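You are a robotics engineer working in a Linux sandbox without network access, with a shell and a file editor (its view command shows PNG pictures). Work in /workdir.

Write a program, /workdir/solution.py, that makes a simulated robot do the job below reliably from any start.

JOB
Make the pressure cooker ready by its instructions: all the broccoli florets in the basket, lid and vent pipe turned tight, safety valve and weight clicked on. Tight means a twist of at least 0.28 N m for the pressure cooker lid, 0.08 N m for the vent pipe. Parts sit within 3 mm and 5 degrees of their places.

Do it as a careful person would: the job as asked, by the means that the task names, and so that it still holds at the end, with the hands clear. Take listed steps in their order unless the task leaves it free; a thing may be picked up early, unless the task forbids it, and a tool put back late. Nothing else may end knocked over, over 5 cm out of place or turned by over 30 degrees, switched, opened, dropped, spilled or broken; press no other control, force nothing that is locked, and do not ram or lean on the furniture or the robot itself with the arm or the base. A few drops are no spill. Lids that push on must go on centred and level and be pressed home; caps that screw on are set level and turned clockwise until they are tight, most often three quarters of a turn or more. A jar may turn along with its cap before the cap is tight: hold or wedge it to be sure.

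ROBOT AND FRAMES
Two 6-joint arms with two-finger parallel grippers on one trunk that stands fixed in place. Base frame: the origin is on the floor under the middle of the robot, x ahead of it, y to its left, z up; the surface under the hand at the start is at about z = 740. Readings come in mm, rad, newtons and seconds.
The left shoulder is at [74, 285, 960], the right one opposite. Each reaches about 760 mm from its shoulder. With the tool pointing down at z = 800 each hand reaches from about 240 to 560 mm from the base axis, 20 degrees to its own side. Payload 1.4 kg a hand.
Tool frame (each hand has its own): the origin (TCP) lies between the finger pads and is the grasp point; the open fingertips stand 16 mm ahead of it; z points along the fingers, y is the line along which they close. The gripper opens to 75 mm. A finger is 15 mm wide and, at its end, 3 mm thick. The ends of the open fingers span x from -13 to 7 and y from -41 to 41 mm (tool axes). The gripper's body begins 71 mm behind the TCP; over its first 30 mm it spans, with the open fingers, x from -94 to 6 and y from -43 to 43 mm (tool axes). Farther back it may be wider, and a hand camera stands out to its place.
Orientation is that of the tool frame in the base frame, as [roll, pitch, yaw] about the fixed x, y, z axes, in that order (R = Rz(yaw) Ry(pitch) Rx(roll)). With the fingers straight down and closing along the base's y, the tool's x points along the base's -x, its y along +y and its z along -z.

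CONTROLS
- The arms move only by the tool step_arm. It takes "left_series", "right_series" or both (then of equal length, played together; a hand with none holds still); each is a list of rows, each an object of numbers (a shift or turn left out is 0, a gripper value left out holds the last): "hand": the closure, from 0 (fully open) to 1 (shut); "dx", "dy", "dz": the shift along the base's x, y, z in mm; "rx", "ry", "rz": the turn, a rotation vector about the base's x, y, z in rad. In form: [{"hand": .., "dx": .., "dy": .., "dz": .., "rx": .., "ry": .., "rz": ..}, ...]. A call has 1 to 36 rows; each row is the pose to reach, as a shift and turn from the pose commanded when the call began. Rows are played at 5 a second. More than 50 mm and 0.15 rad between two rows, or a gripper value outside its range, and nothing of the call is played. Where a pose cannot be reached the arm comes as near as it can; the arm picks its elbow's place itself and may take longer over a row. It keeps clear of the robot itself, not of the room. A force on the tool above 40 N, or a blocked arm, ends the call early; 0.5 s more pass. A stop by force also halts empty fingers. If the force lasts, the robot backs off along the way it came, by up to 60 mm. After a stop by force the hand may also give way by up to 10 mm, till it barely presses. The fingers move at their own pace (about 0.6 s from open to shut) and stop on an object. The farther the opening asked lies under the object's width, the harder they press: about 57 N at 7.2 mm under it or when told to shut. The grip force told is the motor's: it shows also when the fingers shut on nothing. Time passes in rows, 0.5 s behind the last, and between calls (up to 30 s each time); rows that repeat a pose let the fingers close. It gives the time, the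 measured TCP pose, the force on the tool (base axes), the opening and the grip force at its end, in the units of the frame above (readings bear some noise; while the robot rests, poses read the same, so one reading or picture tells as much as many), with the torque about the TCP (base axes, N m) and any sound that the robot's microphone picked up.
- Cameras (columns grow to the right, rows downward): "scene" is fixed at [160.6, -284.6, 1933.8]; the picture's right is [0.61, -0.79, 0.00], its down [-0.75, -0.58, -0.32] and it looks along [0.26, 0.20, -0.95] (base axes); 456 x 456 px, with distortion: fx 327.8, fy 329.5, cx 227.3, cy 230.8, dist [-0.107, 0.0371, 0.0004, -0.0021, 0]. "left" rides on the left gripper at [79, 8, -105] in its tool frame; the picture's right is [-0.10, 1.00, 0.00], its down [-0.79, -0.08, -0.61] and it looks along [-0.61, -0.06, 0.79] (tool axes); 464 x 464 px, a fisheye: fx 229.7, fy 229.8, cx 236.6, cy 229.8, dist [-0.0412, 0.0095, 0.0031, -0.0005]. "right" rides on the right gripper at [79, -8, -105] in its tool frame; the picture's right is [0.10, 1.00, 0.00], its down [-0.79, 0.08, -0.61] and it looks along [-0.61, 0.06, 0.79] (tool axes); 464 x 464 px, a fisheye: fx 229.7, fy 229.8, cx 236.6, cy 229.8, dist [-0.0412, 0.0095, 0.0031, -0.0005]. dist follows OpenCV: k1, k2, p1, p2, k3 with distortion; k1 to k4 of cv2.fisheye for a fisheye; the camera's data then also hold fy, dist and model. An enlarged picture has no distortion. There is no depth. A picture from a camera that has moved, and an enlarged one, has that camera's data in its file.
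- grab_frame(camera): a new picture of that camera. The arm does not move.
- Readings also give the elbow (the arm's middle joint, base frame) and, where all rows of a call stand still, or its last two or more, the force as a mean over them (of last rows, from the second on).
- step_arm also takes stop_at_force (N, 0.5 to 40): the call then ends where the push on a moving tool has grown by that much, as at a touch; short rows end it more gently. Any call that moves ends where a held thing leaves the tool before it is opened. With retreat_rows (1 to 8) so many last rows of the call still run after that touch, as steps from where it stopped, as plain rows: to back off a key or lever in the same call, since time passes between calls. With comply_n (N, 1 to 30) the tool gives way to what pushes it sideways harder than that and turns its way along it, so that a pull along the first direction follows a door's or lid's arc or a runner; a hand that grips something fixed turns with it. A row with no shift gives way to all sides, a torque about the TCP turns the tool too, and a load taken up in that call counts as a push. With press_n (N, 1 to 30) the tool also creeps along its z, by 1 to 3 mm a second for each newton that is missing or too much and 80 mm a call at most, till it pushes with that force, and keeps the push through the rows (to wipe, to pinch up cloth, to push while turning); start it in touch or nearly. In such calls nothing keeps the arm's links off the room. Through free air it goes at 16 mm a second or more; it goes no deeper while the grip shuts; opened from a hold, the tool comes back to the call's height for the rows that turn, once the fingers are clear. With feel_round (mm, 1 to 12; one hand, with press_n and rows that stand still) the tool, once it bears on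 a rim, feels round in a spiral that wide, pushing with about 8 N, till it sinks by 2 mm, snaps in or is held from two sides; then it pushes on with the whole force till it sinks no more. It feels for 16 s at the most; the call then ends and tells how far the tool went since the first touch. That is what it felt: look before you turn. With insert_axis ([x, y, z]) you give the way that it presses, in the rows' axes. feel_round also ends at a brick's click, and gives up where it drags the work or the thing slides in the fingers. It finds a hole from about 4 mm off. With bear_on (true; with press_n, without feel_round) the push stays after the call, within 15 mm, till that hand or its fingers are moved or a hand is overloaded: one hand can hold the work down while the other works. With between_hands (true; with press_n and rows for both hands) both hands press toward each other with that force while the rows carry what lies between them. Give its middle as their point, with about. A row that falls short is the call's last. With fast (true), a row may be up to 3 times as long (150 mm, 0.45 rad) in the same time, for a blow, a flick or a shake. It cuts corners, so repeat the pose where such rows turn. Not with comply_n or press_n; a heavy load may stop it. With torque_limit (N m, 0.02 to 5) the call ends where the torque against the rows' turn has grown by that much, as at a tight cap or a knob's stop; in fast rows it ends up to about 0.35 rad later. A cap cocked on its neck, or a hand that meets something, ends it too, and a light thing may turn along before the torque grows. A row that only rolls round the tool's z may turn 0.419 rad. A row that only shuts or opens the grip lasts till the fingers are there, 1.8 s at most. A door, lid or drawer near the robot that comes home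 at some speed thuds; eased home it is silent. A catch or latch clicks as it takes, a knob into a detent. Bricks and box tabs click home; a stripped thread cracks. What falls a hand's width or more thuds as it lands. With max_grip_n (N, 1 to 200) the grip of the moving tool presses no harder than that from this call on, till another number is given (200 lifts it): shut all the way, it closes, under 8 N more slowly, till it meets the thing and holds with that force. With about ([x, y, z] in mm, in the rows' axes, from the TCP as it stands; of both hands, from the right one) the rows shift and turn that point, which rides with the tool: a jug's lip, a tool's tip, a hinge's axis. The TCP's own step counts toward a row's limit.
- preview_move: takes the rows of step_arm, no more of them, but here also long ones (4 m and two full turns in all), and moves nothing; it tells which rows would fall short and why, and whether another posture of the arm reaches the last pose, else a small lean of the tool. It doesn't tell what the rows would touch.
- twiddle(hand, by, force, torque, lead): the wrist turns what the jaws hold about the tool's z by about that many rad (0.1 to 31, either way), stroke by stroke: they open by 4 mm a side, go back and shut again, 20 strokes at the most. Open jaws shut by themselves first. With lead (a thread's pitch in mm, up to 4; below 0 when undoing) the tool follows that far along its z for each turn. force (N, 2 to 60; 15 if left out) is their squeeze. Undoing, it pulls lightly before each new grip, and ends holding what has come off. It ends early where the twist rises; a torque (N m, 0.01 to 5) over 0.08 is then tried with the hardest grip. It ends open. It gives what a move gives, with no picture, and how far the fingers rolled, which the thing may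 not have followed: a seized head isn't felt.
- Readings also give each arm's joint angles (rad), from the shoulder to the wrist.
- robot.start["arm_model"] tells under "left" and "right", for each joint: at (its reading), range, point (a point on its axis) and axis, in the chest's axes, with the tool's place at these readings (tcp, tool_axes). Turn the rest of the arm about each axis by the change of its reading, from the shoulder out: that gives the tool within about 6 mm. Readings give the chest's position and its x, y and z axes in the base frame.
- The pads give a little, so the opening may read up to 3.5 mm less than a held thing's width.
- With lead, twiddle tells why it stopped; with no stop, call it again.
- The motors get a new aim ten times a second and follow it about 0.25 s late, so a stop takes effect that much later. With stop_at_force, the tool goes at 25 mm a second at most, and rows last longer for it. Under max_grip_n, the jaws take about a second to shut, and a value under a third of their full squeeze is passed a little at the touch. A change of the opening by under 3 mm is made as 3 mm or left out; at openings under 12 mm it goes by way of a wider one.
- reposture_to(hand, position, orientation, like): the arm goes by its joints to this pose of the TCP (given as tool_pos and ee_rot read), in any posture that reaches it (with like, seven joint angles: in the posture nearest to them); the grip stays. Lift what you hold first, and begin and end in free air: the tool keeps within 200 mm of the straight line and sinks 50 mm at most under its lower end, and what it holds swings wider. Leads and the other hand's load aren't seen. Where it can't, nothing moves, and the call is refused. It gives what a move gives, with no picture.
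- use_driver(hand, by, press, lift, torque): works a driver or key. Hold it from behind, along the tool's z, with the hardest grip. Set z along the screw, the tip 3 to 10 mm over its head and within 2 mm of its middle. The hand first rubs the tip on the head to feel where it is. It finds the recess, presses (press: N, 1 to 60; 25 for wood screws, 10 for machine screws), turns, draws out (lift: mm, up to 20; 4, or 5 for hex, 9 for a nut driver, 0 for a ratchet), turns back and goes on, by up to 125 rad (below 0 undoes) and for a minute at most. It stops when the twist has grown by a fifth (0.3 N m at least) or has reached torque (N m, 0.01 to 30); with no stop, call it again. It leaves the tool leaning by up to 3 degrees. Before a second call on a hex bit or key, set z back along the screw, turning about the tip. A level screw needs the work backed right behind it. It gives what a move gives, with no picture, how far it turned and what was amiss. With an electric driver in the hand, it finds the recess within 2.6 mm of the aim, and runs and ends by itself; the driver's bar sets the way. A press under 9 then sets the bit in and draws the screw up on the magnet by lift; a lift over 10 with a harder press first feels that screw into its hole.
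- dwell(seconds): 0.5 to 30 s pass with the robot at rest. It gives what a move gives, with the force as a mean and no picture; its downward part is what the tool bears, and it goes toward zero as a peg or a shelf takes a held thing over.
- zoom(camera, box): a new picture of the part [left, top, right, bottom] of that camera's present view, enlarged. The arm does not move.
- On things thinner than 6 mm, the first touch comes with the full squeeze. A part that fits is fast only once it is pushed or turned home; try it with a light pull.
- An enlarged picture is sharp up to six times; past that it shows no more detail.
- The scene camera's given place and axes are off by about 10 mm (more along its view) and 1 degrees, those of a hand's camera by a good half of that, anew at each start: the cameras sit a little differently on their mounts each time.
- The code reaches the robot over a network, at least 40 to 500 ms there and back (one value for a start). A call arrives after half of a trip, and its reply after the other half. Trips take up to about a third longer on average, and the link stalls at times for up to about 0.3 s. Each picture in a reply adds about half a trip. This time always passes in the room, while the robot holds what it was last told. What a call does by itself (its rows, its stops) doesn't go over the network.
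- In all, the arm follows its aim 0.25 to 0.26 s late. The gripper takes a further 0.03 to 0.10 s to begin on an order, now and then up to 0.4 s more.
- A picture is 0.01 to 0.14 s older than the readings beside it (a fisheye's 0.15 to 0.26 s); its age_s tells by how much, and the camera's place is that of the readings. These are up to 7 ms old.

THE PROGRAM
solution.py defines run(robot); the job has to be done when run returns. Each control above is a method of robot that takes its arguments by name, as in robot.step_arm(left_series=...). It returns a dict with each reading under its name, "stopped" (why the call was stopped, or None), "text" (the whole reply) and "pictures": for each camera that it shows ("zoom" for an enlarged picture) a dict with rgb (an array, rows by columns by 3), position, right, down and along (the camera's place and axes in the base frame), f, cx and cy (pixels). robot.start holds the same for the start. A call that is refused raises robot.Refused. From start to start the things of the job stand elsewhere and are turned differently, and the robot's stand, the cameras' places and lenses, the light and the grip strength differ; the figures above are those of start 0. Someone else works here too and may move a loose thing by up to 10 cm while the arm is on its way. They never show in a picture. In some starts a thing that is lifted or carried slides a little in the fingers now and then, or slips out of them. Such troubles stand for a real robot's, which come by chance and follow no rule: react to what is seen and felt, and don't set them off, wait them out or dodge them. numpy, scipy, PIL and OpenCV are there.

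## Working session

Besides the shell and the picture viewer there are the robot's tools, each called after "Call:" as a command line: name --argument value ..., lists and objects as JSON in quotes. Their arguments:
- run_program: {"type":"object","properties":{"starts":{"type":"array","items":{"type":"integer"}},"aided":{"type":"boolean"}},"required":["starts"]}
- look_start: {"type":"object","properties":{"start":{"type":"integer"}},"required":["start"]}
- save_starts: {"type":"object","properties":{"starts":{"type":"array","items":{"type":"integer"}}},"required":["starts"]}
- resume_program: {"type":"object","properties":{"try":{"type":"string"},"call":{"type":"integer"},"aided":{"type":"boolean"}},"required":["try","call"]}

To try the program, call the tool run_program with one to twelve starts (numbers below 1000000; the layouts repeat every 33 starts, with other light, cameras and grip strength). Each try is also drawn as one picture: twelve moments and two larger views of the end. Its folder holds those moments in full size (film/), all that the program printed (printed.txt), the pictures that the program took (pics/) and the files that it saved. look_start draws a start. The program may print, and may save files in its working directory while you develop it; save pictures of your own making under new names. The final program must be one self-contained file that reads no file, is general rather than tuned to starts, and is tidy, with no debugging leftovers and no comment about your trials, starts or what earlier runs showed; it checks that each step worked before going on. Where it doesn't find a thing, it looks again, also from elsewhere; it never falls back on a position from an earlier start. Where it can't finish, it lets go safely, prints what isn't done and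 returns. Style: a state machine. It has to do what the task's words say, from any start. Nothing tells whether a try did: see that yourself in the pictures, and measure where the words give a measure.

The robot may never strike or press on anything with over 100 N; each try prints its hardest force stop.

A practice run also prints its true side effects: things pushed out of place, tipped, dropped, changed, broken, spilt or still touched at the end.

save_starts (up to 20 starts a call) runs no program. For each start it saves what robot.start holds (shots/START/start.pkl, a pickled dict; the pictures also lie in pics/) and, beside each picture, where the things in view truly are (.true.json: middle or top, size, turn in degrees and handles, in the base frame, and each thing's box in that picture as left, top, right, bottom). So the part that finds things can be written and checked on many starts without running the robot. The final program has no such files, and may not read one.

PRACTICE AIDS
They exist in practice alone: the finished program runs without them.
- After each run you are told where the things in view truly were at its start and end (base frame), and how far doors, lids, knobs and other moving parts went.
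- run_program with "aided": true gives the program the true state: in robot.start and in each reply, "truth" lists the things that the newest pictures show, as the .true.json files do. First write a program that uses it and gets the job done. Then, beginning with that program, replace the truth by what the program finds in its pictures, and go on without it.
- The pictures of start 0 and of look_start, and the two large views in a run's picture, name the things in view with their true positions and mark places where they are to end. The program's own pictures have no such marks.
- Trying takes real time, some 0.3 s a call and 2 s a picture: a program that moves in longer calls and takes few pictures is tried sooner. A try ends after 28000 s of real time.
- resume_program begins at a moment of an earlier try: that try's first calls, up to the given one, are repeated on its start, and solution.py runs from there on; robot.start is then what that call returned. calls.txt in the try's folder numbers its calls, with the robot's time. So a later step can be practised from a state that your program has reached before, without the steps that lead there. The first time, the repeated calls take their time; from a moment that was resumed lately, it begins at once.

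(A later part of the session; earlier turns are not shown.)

```bash
cd /workdir && wc -l dev/src/*.py && cat dev/mk.sh dev/build.sh
```

```text
    20 dev/src/00_head.py
   115 dev/src/10_geom.py
   118 dev/src/20_kin.py
    94 dev/src/30_view.py
   195 dev/src/35_fit.py
    97 dev/src/40_parts.py
   360 dev/src/45_things.py
   233 dev/src/50_arm.py
    54 dev/src/55_calib.py
   206 dev/src/57_search.py
   151 dev/src/60_plan.py
   291 dev/src/70_bench.py
   522 dev/src/80_job.py
  2456 total
#!/bin/bash
# mk.sh [stop_state|-] [resume pickle] : development build
cd /workdir; { [ -n "$1" ] && [ "$1" != - ] && echo "STOP_AT[0]='$1'"; [ -n "$2" ] && echo "RESUME[0]='$(realpath $2)'"; true; } > tmp/opt.py
dev/build.sh dev/dbg.py tmp/opt.py $3
#!/bin/bash
cd /workdir; cat dev/src/*.py "$@" > solution.py; python3 -m py_compile solution.py
```

```bash
cd /workdir && cat dev/src/80_job.py
```

```text
# ---------------------------------------------------------------- the job's states

TRIVET_SEAT, BASKET_SEAT, RING_SEAT, LID_SEAT = 5.0, 30.0, 110.0, 108.0
PIPE_SEAT, VALVE_SEAT, WEIGHT_SEAT = STUD - 9.5 * UP, SOCKET - 7 * UP, STUD + 6 * UP
STEPS = {"put_trivet": "trivet in the pot", "put_basket": "basket on the trivet", "put_florets": "florets in the basket",
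         "put_ring": "sealing ring on the pot", "put_lid": "lid on the pot", "tighten_lid": "lid turned tight",
         "put_pipe": "vent pipe turned tight", "put_valve": "safety valve clicked on", "put_weight": "weight clicked on"}
SECOND_LOOKS = rad([0, 70, 70])
MOST_TROUBLES = 8


class Job(Bench):
    """Each state does a step, checks it and names the state that comes next."""

    def __init__(self, robot):
        super().__init__(robot)
        self.troubles, self.undone = collections.Counter(), list(STEPS)
        self.way, self.pot_placed, self.aboard, self.greens = None, False, {}, np.zeros((0, 2))

    def next_step(self, done=None):
        self.undone = [step for step in self.undone if step != done]
        return self.undone[0] if self.undone else "finish"

    def look_around(self):
        self.survey((0, 8, -8)[sum(self.troubles.values()) % 3])
        return "draw_lid"

    def draw_lid(self):
        """Pull a far lid within reach while the pot is not yet under the arm."""
        arm, lid = self.left, self.lid
        for _ in range(6):
            farther = shifted(lid.frame, 15 * toward(arm.reach.bearing(lid.place)))
            if arm.reach.distance(lid.place) < 640 or taking_effort(arm, lid, farther, self.room(lid)) < np.inf:
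                return "clear_way"
            self.pull_lid_nearer()
        raise Trouble("the lid does not come within reach")

    def loose(self):
        return [thing for thing in self.things[1:] if thing.frame is not None and not self.over_pot(thing)]

    def clear_way(self):
        """Set aside what stands in the pot's way, or could not be taken once the pot is in its place."""
        self.way, in_the_way = plan_way(self.pot, self.left.reach.foot, self.chart, self.loose())
        pot = [[*self.way[-1], SOLID, self.pot.radius + 12, TABLE + self.pot.top]]
        for thing in self.loose():
            room = Room(self.chart, [self.room(thing, self.pot, *self.aboard).posts, pot])
            if thing not in in_the_way and all(taking_effort(arm, thing, thing.frame, room) == np.inf for arm in self.arms):
                in_the_way.append(thing)
        print("   way", self.way[-1], self.left.reach.distance(self.way[-1]), [one.name for one in in_the_way])
        keep_off = np.array([[*point, SOLID, 100, 0] for point in self.way] + [[*self.way[-1], SOLID, 145, 0]])
        for thing in in_the_way:
            self.fetch(thing, keep_off=keep_off)
        return "slide_pot"

    def slide_pot(self):
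        """Slide the pot along its way, by its brim or else by the knob of its tight lid."""
        arm, pot = self.left, self.pot
        handle = self.lid if self.lid in self.aboard else pot
        grips, drawbacks, _ = (np.array(part) for part in zip(*handle.grips()))
        grips = (spun(np.eye(4), ALL_ROUND)[:, None] @ grips).reshape(-1, 4, 4)
        for attempt in range(7):
            self.pot_placed = flat_distance(pot.place, self.way[-1]) < 14 + 4 * attempt
            if self.pot_placed:
                return self.next_step()
            way = self.way[min(np.argmin(np.linalg.norm(self.way - pot.place[:2], axis=1)) + 1, len(self.way) - 1):]
            swing = 0.0 if self.aboard else wrap(2 * (arm.reach.bearing(way[-1]) - heading(pot.frame[:, 0]))) / 2
            frames = np.array([handle.frame] + [
                shifted(turned(handle.frame, turn(share * swing * UP)), [*(point - pot.place[:2]), 0])
                for point, share in zip(way, np.linspace(0, 1, len(way) + 1)[1:])])
            tools = frames[:, None] @ grips
            costs = effort(arm, tools, self.room(pot, *self.aboard), handle.opening)
            costs[0] = effort(arm, tools[0], self.room(pot, handle), handle.opening)
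            reached = np.sum(np.cumsum(costs, 0) < np.inf, 0)
            pulling = np.mean(np.sum(unit(np.diff(frames[:, :2, 3], axis=0))[:, None]
                                     * unit(tools[1:, :, :2, 3] - frames[1:, None, :2, 3]), 2), 0)
            total = (costs[0] + np.mean(np.where(costs < np.inf, costs, 25), 0) + np.tile(drawbacks, len(ALL_ROUND))
                     - 4 * pulling * (handle is pot) + np.where(reached > 1, 0, np.inf))
            best = total.argmin()
            if total[best] == np.inf:
                raise Trouble("the pot is out of reach")
            if self.grasp(arm, handle, tools[0, best]):
                self.drag_pot(frames[:reached[best]] @ inverse(frames[0]) @ arm.tool)
        raise Trouble("the pot does not come to its place")

    def drag_pot(self, tools):
        """Pull the pot along, make up for its lag, ease the strain and see where it has got to."""
        arm, pot = self.left, self.pot
        hold = inverse(arm.tool) @ pot.frame
        arm.follow(list(tools), 60.0)
        lag = (tools[-1] - arm.tool)[:3, 3] * [1, 1, 0]
        for share in (1, -0.7):
            arm.steer(shifted(arm.tool, share * lag), 40.0)
        frame = arm.tool @ hold
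        self.let_go(arm, arm.held.release, 60)
        self.move_pot(frame)
        if self.lid in self.aboard:
            self.look_at_lid()
        else:
            self.move_pot(pot.find_turn([self.look_into_pot(15)], pot.frame))

    def stow(self, thing):
        """Note that a thing rides with the pot from now on."""
        self.aboard[thing] = inverse(self.pot.frame) @ thing.frame

    def move_pot(self, frame):
        self.pot.frame = frame
        for thing, local in self.aboard.items():
            thing.frame = frame @ local

    def over_pot(self, thing):
        """Whether a thing is in or on the pot. What lies on the table may be under its brim."""
        return thing.frame is not None and (flat_distance(thing.place, self.pot.place)
                                            < (self.lid.radius if thing.place[2] > TABLE + 50 else 78))

    def handiest(self, tools, room, opening, turn_by=0.0):
        """Of those poses, one that suits the left arm and is turned by about that angle from its present one."""
        angles = np.array([gap(tool, self.left.tool)[1] for tool in tools])
        return tools[np.argmin(effort(self.left, tools, room, opening) + 3 * np.abs(angles - turn_by))]

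    def look_down(self, place, turn_by=0.0):
        """A picture from straight over that place."""
        arm, room = self.left, self.room()
        tool = self.handiest(spun(pose(place), ALL_ROUND) @ grip([60, 0, 0], 85, 0), room, FULL_OPENING, turn_by)
        self.use(arm)
        arm.travel(arm.drawn_in(tool), room, FULL_OPENING)
        return arm.view()

    def look_into_pot(self, spread=8, turn_by=0.0):
        """A picture from over the pot's middle, with the pot measured in it."""
        for _ in range(3):
            view = self.look_down(self.pot.middle, turn_by)
            frame = self.pot.measure(view, spread)
            if frame is not None:
                self.move_pot(frame)
                return view
            spread = 15
            self.search(self.left, self.pot)
            self.move_pot(self.pot.frame)
        raise Trouble("the pot cannot be made out")

    def find_in_pot(self, thing, height, spread):
        """Measure a round thing that should lie at that height in the pot, if need be from several sides."""
        for turn_by in SECOND_LOOKS:
            view = self.look_into_pot(turn_by=turn_by)
            thing.frame = shifted(thing.frame, (self.pot.place[2] + height - thing.place[2]) * UP)
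            frame = thing.measure(view, 15 if turn_by else spread, seated=True)
            if frame is not None:
                thing.frame = frame
                return inverse(self.pot.frame) @ frame
        thing.frame = None
        raise Trouble("the %s is not in the pot" % thing.name)

    def sight_pot(self):
        """Measure the pot past the thing in the left hand."""
        view = self.left.view()
        self.check_hold(self.left, view)
        frame = self.pot.measure(view.past(self.left.held), 4)
        if frame is None:
            raise Trouble("the pot is not where it was")
        return frame

    def bring_to_pot(self, thing, seats, drop):
        """Set a thing on one of those seats in the pot's frame, letting go that high over it."""
        arm, pot = self.left, self.pot
        self.fetch(thing, pot.frame @ raised(seats, max(drop, 0)))
        seat = raised(inverse(pot.frame) @ self.easiest(arm, pot.frame @ raised(seats, drop)), -drop)
        depth = max(pot.top - seat[2, 3], 10)
        arm.travel(arm.drawn_in(pot.frame @ raised(seat, depth + 14) @ inverse(arm.hold)), self.room())
        for _ in range(3):
            self.move_pot(self.sight_pot())
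            goal = pot.frame @ raised(seat, depth + 8)
            miss = flat_distance(apply(inverse(goal), thing.place), (0, 0))
            arm.settle(goal @ inverse(arm.hold), 40.0)
            if miss < 1.2:
                break
        if depth > 20:
            arm.settle(pot.frame @ raised(seat, depth / 2) @ inverse(arm.hold), 40.0)
        return self.leave_in_pot(thing, pot.frame @ raised(seat, drop) @ inverse(arm.hold))

    def leave_in_pot(self, thing, tool):
        arm = self.left
        arm.line(tool, 25.0, stop_at_force=14)
        if arm.opening < thing.width[0] or gap(arm.tool, tool)[0] > 8:
            raise Trouble("the %s did not get to its seat" % thing.name)
        tool = arm.tool
        self.let_go(arm, thing.release, self.under_brim(tool))
        return tool

    def under_brim(self, tool):
        """How far the tool has to rise to be clear of the pot."""
        return max(self.pot.place[2] + self.pot.top + 35 - tool[2, 3], 30)

    def put_in_pot(self, thing, height, drop, play):
        """Seat a round thing in the pot, and shift it until it is seen to be in the middle, within that play."""
        arm, pot = self.left, self.pot
        tool = None if self.over_pot(thing) else self.bring_to_pot(thing, spun(pose(height * UP), ALL_ROUND), drop)
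        for _ in range(5):
            local = self.find_in_pot(thing, height, 15 if tool is None else 5)
            print("   seated", thing.name, local[:3, 3], np.degrees(tilt_of(local)))
            if norm(local[:2, 3]) < play and tilt_of(local) < rad(3) and abs(local[2, 3] - height) < 6:
                return self.stow(thing)
            if tool is None:
                tools = (thing.stances(raised(thing.frame, max(drop, 0)))[:, None]
                         @ np.array([one for one, _, unfitness in thing.grips() if not unfitness])).reshape(-1, 4, 4)
                tool = tools[effort(arm, tools, self.room(thing), thing.release).argmin()]
            arm.travel(arm.drawn_in(raised(tool, self.under_brim(tool))), self.room(thing), thing.release)
            arm.settle(raised(tool, 1 if drop < 0 else -0.5), 50.0)
            arm.shut(thing.squeeze)
            shift = -pot.frame[:3, :2] @ local[:2, 3]
            arm.held, arm.hold, arm.lifted = thing, inverse(arm.tool) @ thing.frame, False
            tool = shifted(arm.tool, shift)
            arm.steer(raised(arm.tool, 4), 20.0)
            arm.settle(raised(tool, 4), 20.0, 0.4)
            tool = self.leave_in_pot(thing, raised(tool, -1 if drop < 0 else 0.5))
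        raise Trouble("the %s does not sit in the middle of the pot" % thing.name)

    def put_trivet(self):
        self.put_in_pot(self.trivet, TRIVET_SEAT, -1.0, 1.9)
        return self.next_step("put_trivet")

    def put_basket(self):
        self.put_in_pot(self.basket, BASKET_SEAT, -1.0, 1.6)
        return self.next_step("put_basket")

    def greens_in_basket(self):
        """The points of a 2 mm grid in the pot's frame at which the basket shows broccoli."""
        view = self.look_into_pot()
        grid = np.mgrid[-70:71:2, -70:71:2, BASKET_SEAT + 24:BASKET_SEAT + 25].T.reshape(-1, 3)
        grid = grid[np.hypot(grid[:, 0], grid[:, 1]) < 64]
        tint = tints(view.sample(view.sharp, view.project(apply(self.pot.frame, grid)))) - self.left.table_tint
        return grid[Floret.coloured(tint), :2]

    def put_florets(self):
        floret = next((one for one in self.florets if one not in self.aboard), None)
        if floret is None:
            self.put_in_pot(self.basket, BASKET_SEAT, -1.0, 1.9)
            return self.next_step("put_florets")
        if not self.over_pot(floret):
            slots = spun(np.eye(4), rad(np.arange(0, 360, 6))) @ pose([-28, 0, BASKET_SEAT + 3])
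            crowding = np.array([np.sum(np.linalg.norm(self.greens - slot[:2, 3], axis=1) < 27) for slot in slots])
            self.bring_to_pot(floret, slots[crowding < crowding.min() + 10], 20.0)
            floret.frame = raised(floret.frame, -20)
        before, self.greens = self.greens, self.greens_in_basket()
        print("   greens", len(self.greens) * 4)
        if 4 * (len(self.greens) - len(before)) < Floret.area[0]:
            floret.frame, floret.fitted = None, False
            raise Trouble("the floret is not in the basket")
        self.stow(floret)
        return "put_florets"

    def put_ring(self):
        self.put_in_pot(self.ring, RING_SEAT, 2.5, 2.4)
        return self.next_step("put_ring")

    def put_lid(self):
        if not self.over_pot(self.lid):
            self.lower_lid()
        before = self.pot.frame
        self.lid.level = before[2, 3] + LID_SEAT
        self.lid.frame = shifted(self.lid.frame, (self.lid.level - self.lid.place[2]) * UP)
        self.look_at_lid()
        local = inverse(before) @ self.lid.frame
        if norm(local[:2, 3]) < 6 and local[2, 3] < LID_SEAT + 4.5 and tilt_of(local) < rad(2.5):
            return self.next_step("put_lid")
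        self.move_pot(before)
        self.fetch(self.lid, keep_off=self.pot.obstacles())
        self.undone.insert(0, "put_ring")
        raise Trouble("the lid lay askew")

    def lower_lid(self):
        arm, pot, lid = self.left, self.pot, self.lid
        seats = spun(pose(LID_SEAT * UP), ALL_ROUND)
        self.fetch(lid, pot.frame @ seats)
        seat = inverse(pot.frame) @ self.easiest(arm, pot.frame @ seats)
        tool = pot.frame @ raised(seat, 35) @ inverse(arm.hold)
        aside = np.array([shifted(tool, side * tool[:3, 1]) for side in (-120, 120)])
        arm.travel(aside[np.argmin(effort(arm, aside, self.room(), lid.release))], self.room())
        frame = self.sight_pot()
        print("   pot past lid", frame[:3, 3] - pot.place)
        if flat_distance(frame[:3, 3], pot.place) > 4:
            self.move_pot(frame)
        arm.travel(pot.frame @ raised(seat, 30) @ inverse(arm.hold), self.room())
        self.check_hold(arm)
        arm.settle(pot.frame @ raised(seat, 16) @ inverse(arm.hold), 30.0, 0.6)
        arm.line(pot.frame @ raised(seat, -2) @ inverse(arm.hold), 12.0, stop_at_force=14)
        height = apply(inverse(pot.frame), (arm.tool @ arm.hold)[:3, 3])[2]
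        print("   lid down at", height, arm.force, arm.stopped)
        if arm.opening < lid.width[0] or height > LID_SEAT + 4.5:
            raise Trouble("the lid does not go down over the rim")
        self.let_go(arm, lid.release)

    def look_at_lid(self):
        """Measure the lid on the pot from above."""
        lid, pot = self.lid, self.pot
        for _ in range(3):
            view = self.look_down(lid.middle + 20 * UP)
            frame = lid.measure(view, 12)
            if frame is not None:
                frame = lid.find_turn([view], frame)
                swing = heading(frame[:, 0]) - heading((pot.frame @ self.aboard[lid])[:, 0]) if lid in self.aboard else 0.0
                self.move_pot(shifted(turned(pot.frame, turn(swing * UP)), (frame[:3, 3] - pot.place) * [1, 1, 0]))
                lid.frame = frame
                print("   lid", lid.place - self.pot.place, np.degrees(tilt_of(lid.frame)), np.degrees(heading(lid.frame[:, 0])))
                return
            self.search(self.left, lid)
        raise Trouble("the lid cannot be made out")

    def wound_back(self, thing, opening):
        """The upright grip on a thing that leaves the wrist most room to turn it clockwise, and that room."""
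        arm = self.left
        tools = spun(levelled(thing.frame), rad(np.arange(0, 360, 5))) @ thing.grip(0)
        free = effort(arm, tools, self.room(thing), opening) < np.inf
        room = np.array([np.argmin(np.r_[np.roll(free, -index - 1)[::-1], False]) for index in range(len(free))])
        if room.max() < 6:
            raise Trouble("there is no room to turn the " + thing.name)
        return tools[room.argmax()], rad(5) * (room.max() - 1)

    def tighten(self, thing, torque, press, step, least_turn, most_turn):
        """Turn a thing clockwise, stroke by stroke, until it twice resists with that torque. True if it does.

        Resistance before the least turn counts only once it has been met with three separate grips.
        """
        arm, last, jams = self.left, thing.wound + most_turn, 0
        for _ in range(30):
            tool, room = self.wound_back(thing, thing.opening)
            if not self.grasp(arm, thing, tool):
                raise Trouble("the %s is not where it was" % thing.name)
            frame = thing.frame
            made = arm.twist(thing.place, room - rad(15), step, press_n=press, torque_limit=torque)
            print("   twisted", np.degrees(made), np.degrees(room), np.degrees(thing.wound + made))
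            if "torque" in str(arm.stopped):
                firmer = 1.0 if thing.wound + made > least_turn else 1.3
                made += arm.twist(thing.place, rad(15), rad(1.5), press_n=press, torque_limit=firmer * torque)
                print("   again", np.degrees(made))
            jams = jams + 1 if "torque" in str(arm.stopped) else 0
            self.let_go(arm, thing.release, 30)
            thing.frame, thing.wound = spun(frame, [-made])[0], thing.wound + made
            if jams >= (1 if thing.wound > least_turn else 3):
                return True
            if thing.wound > last:
                break
        return False

    def tighten_lid(self):
        if not any(self.tighten(self.lid, torque, 28, rad(4), rad(70), rad(240)) for torque in (0.45, 0.36)):
            raise Trouble("the lid does not get tight")
        self.look_at_lid()
        self.stow(self.lid)
        return self.next_step("tighten_lid")

    def sight_lid(self, *covers):
        frame = self.lid.measure(self.left.view().past(*covers), 8)
        if frame is None:
            raise Trouble("the lid is not where it was")
        self.lid.frame = frame

    def line_up(self, thing, mark, edges, mouth):
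        """Hold a fitting over the mouth of its seat, by pictures that show both it and a mark on the lid.

        Mark and mouth are frames on the lid. Gives the fitting's frame at the mouth.
        """
        arm, lid = self.left, self.lid
        height = 1.6 * (thing.radius + 4)
        arm.travel(lid.frame @ raised(mouth, height) @ inverse(arm.hold), self.room())
        thing.frame = arm.tool @ arm.hold
        self.sight_lid(thing)
        for attempt in range(6):
            view = arm.close_view(apply(lid.frame @ mouth, 0.8 * height * UP), 22 + thing.radius)
            self.check_hold(arm, view)
            found = fit(view.past(thing), edges, lid.frame @ mark, leeway(2.5, 0.4, 0.004, 0.15), 3)
            if found.score > 0.27 and found.seen > 0.3:
                swing = heading(apply(inverse(lid.frame), found.place)) - heading(mark[:3, 3])
                lid.frame = spun(lid.frame, [swing])[0]
                lid.frame = shifted(lid.frame, found.place - (lid.frame @ mark)[:3, 3])
            miss = inverse(lid.frame @ mouth) @ thing.frame
            print("   miss", miss[:3, 3], np.degrees(miss[:2, 2]), round(found.score, 2))
            if norm(miss[:2, 3]) < 0.7 + 0.15 * attempt and tilt_of(miss) < rad(1.5):
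                break
            arm.steer(lid.frame @ raised(mouth, height) @ inverse(arm.hold), 20.0)
        return lid.frame @ mouth

    def put_on_lid(self, thing, mark, edges, mouth, depth):
        """Fetch a fitting and slide it that deep onto its seat, of which the mouth is a point on the lid."""
        arm, lid = self.left, self.lid
        mouths = spun(pose(mouth), ALL_ROUND)
        self.fetch(thing, lid.frame @ raised(mouths, -depth))
        clicks = arm.clicks
        mouth = raised(inverse(lid.frame) @ self.easiest(arm, lid.frame @ raised(mouths, -depth)), depth)
        for attempt in range(4):
            goal = self.line_up(thing, mark, edges, mouth)
            arm.settle(raised(goal, 3) @ inverse(arm.hold), 20.0, 0.6, 2)
            if attempt:
                arm.line(goal @ inverse(arm.hold), 10.0)
                arm.play([arm.tool] * 3, press_n=8, feel_round=3)
            else:
                arm.line(raised(goal, -depth) @ inverse(arm.hold), 10.0, stop_at_force=12)
            thing.frame = arm.tool @ arm.hold
            self.sight_lid(thing)
            self.check_hold(arm)
            local = apply(inverse(lid.frame @ mouth), thing.place)
            say(arm, "on lid %s" % local)
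            if local[2] < -depth / 2 and norm(local[:2]) < 3:
                thing.clicked = arm.clicks > clicks
                return self.let_go(arm, thing.release, 30)
            arm.line(raised(arm.tool, 15), 20.0)
        raise Trouble("the %s does not go onto its seat" % thing.name)

    def sits_on_lid(self, thing, seat, above):
        """Whether a look from close by shows the fitting upright on that point of the lid, or up to so much above."""
        arm, lid = self.left, self.lid
        self.aboard.pop(thing, None)
        if not self.over_pot(thing):
            return False
        axes = levelled(thing.frame)[:3, :3]
        for turn_by in SECOND_LOOKS:
            thing.frame = pose(apply(lid.frame, seat), axes)
            tool = self.handiest(spun(thing.frame, ALL_ROUND) @ thing.grip(0), self.room(thing), thing.opening, turn_by)
            arm.travel(raised(tool, 36), self.room(), thing.opening)
            self.sight_lid()
            thing.frame = pose(apply(lid.frame, seat + above / 2 * UP), axes)
            view = arm.close_view(thing.middle, 30)
            found = max((fit(view, thing.edges, frame, leeway(1.5, 1 + above / 2, 0.02, 0.2), 4, thing.pivot)
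                         for frame in spun(thing.frame, thing.twists)), key=lambda one: one.score)
            local = apply(inverse(lid.frame), found.place) - seat
            print("   sits", thing.name, local, np.degrees(tilt_of(found.frame)), round(found.score, 2))
            if found.score > thing.least_score and norm(local[:2]) < 3 and -3.5 < local[2] < above + 2.5:
                thing.frame, thing.level, thing.fitted = found.frame, apply(lid.frame, seat)[2] + above / 2, True
                self.stow(thing)
                return True
        if not thing.clicked and thing.wound < np.pi:
            thing.frame, thing.fitted = None, False
        return False

    def mount(self, thing, seat, above, mark, edges, mouth, depth):
        """See to it that a fitting stands on its seat, or up to so much above it."""
        if not self.sits_on_lid(thing, seat, above) and not thing.clicked and thing.wound < np.pi:
            thing.wound = 0.0
            self.put_on_lid(thing, mark, edges, mouth, depth)
            if not self.sits_on_lid(thing, seat, above):
                raise Trouble("the %s does not stand on its seat" % thing.name)

    def put_pipe(self):
        self.mount(self.pipe, PIPE_SEAT, 5, pose(STUD), stud_edges, STUD, 5.3)
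        if not self.tighten(self.pipe, 0.12, 5, rad(8), rad(950), rad(2000)):
            raise Trouble("the vent pipe does not get tight")
        self.look_at_lid()
        if not self.sits_on_lid(self.pipe, PIPE_SEAT, 0):
            raise Trouble("the vent pipe is not screwed down")
        return self.next_step("put_pipe")

    def click_on(self, thing, seat):
        """Press a fitting home with the shut fingertips, and listen for its click."""
        arm = self.left
        tools = spun(levelled(thing.frame), ALL_ROUND) @ grip([1, 0, thing.top], FINGERTIP, 0)
        tool, clicks = self.handiest(tools, self.room(thing), 0.0), arm.clicks
        arm.travel(raised(tool, 14), self.room(), 0.0)
        arm.settle(raised(tool, 4), 20.0, 0.7)
        arm.line(tool, 10.0)
        for force in (20, 30, 30):
            arm.play([arm.tool] * 12, press_n=force)
            say(arm, "pressed")
            thing.clicked |= arm.clicks > clicks
            if thing.clicked:
                break
        arm.line(raised(tool, 15), 20.0)
        if not self.sits_on_lid(thing, seat, 0) or not thing.clicked:
            raise Trouble("the %s has not clicked on" % thing.name)

    def put_valve(self):
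        self.mount(self.valve, VALVE_SEAT, 3, pose(SOCKET), socket_edges, SOCKET, 4.5)
        self.click_on(self.valve, VALVE_SEAT)
        return self.next_step("put_valve")

    def put_weight(self):
        pipe = pose(PIPE_SEAT, levelled(inverse(self.lid.frame) @ self.pipe.frame)[:3, :3])
        self.mount(self.weight, WEIGHT_SEAT, 4, pipe, pipe_edges, PIPE_SEAT + self.pipe.top * UP, 13.0)
        self.click_on(self.weight, WEIGHT_SEAT)
        return self.next_step("put_weight")

    def recover(self):
        """Free the hands, see where the pot is now, and take up the work again."""
        for arm in self.arms:
            self.free_hand(arm)
        if self.chart is None:
            return "look_around"
        if "put_lid" not in self.undone:
            self.look_at_lid()
        elif not self.over_pot(self.lid):
            if not self.pot_placed:
                return "clear_way" if self.way is not None or self.troubles["put_trivet"] > 3 else "draw_lid"
            self.look_into_pot()
            if "put_ring" in self.undone and flat_distance(self.pot.place, self.way[-1]) > 25:
                return "clear_way"
        crowded = (self.wanted in self.loose() and self.wanted.small and self.wanted.fitted
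                   and flat_distance(self.wanted.place, self.pot.place) < CROWDED)
        return "clear_way" if crowded else self.next_step()

    def finish(self):
        """Bring the hands clear and tell how far the job has got."""
        for arm in self.arms:
            with contextlib.suppress(Trouble):
                self.free_hand(arm)
            with contextlib.suppress(Trouble):
                self.park(arm)
        print("Not done: " + ", ".join(STEPS[step] for step in self.undone) if self.undone else "Done.")
        return None


def carry_out(job, state):
    while state is not None:
        try:
            state = getattr(job, state)()
        except Trouble as trouble:
            print("Trouble: %s." % trouble)
            job.troubles[job.next_step()] += 1
            state = "recover" if job.troubles[job.next_step()] < MOST_TROUBLES else "finish"


def run(robot):
    carry_out(Job(robot), "look_around")
```

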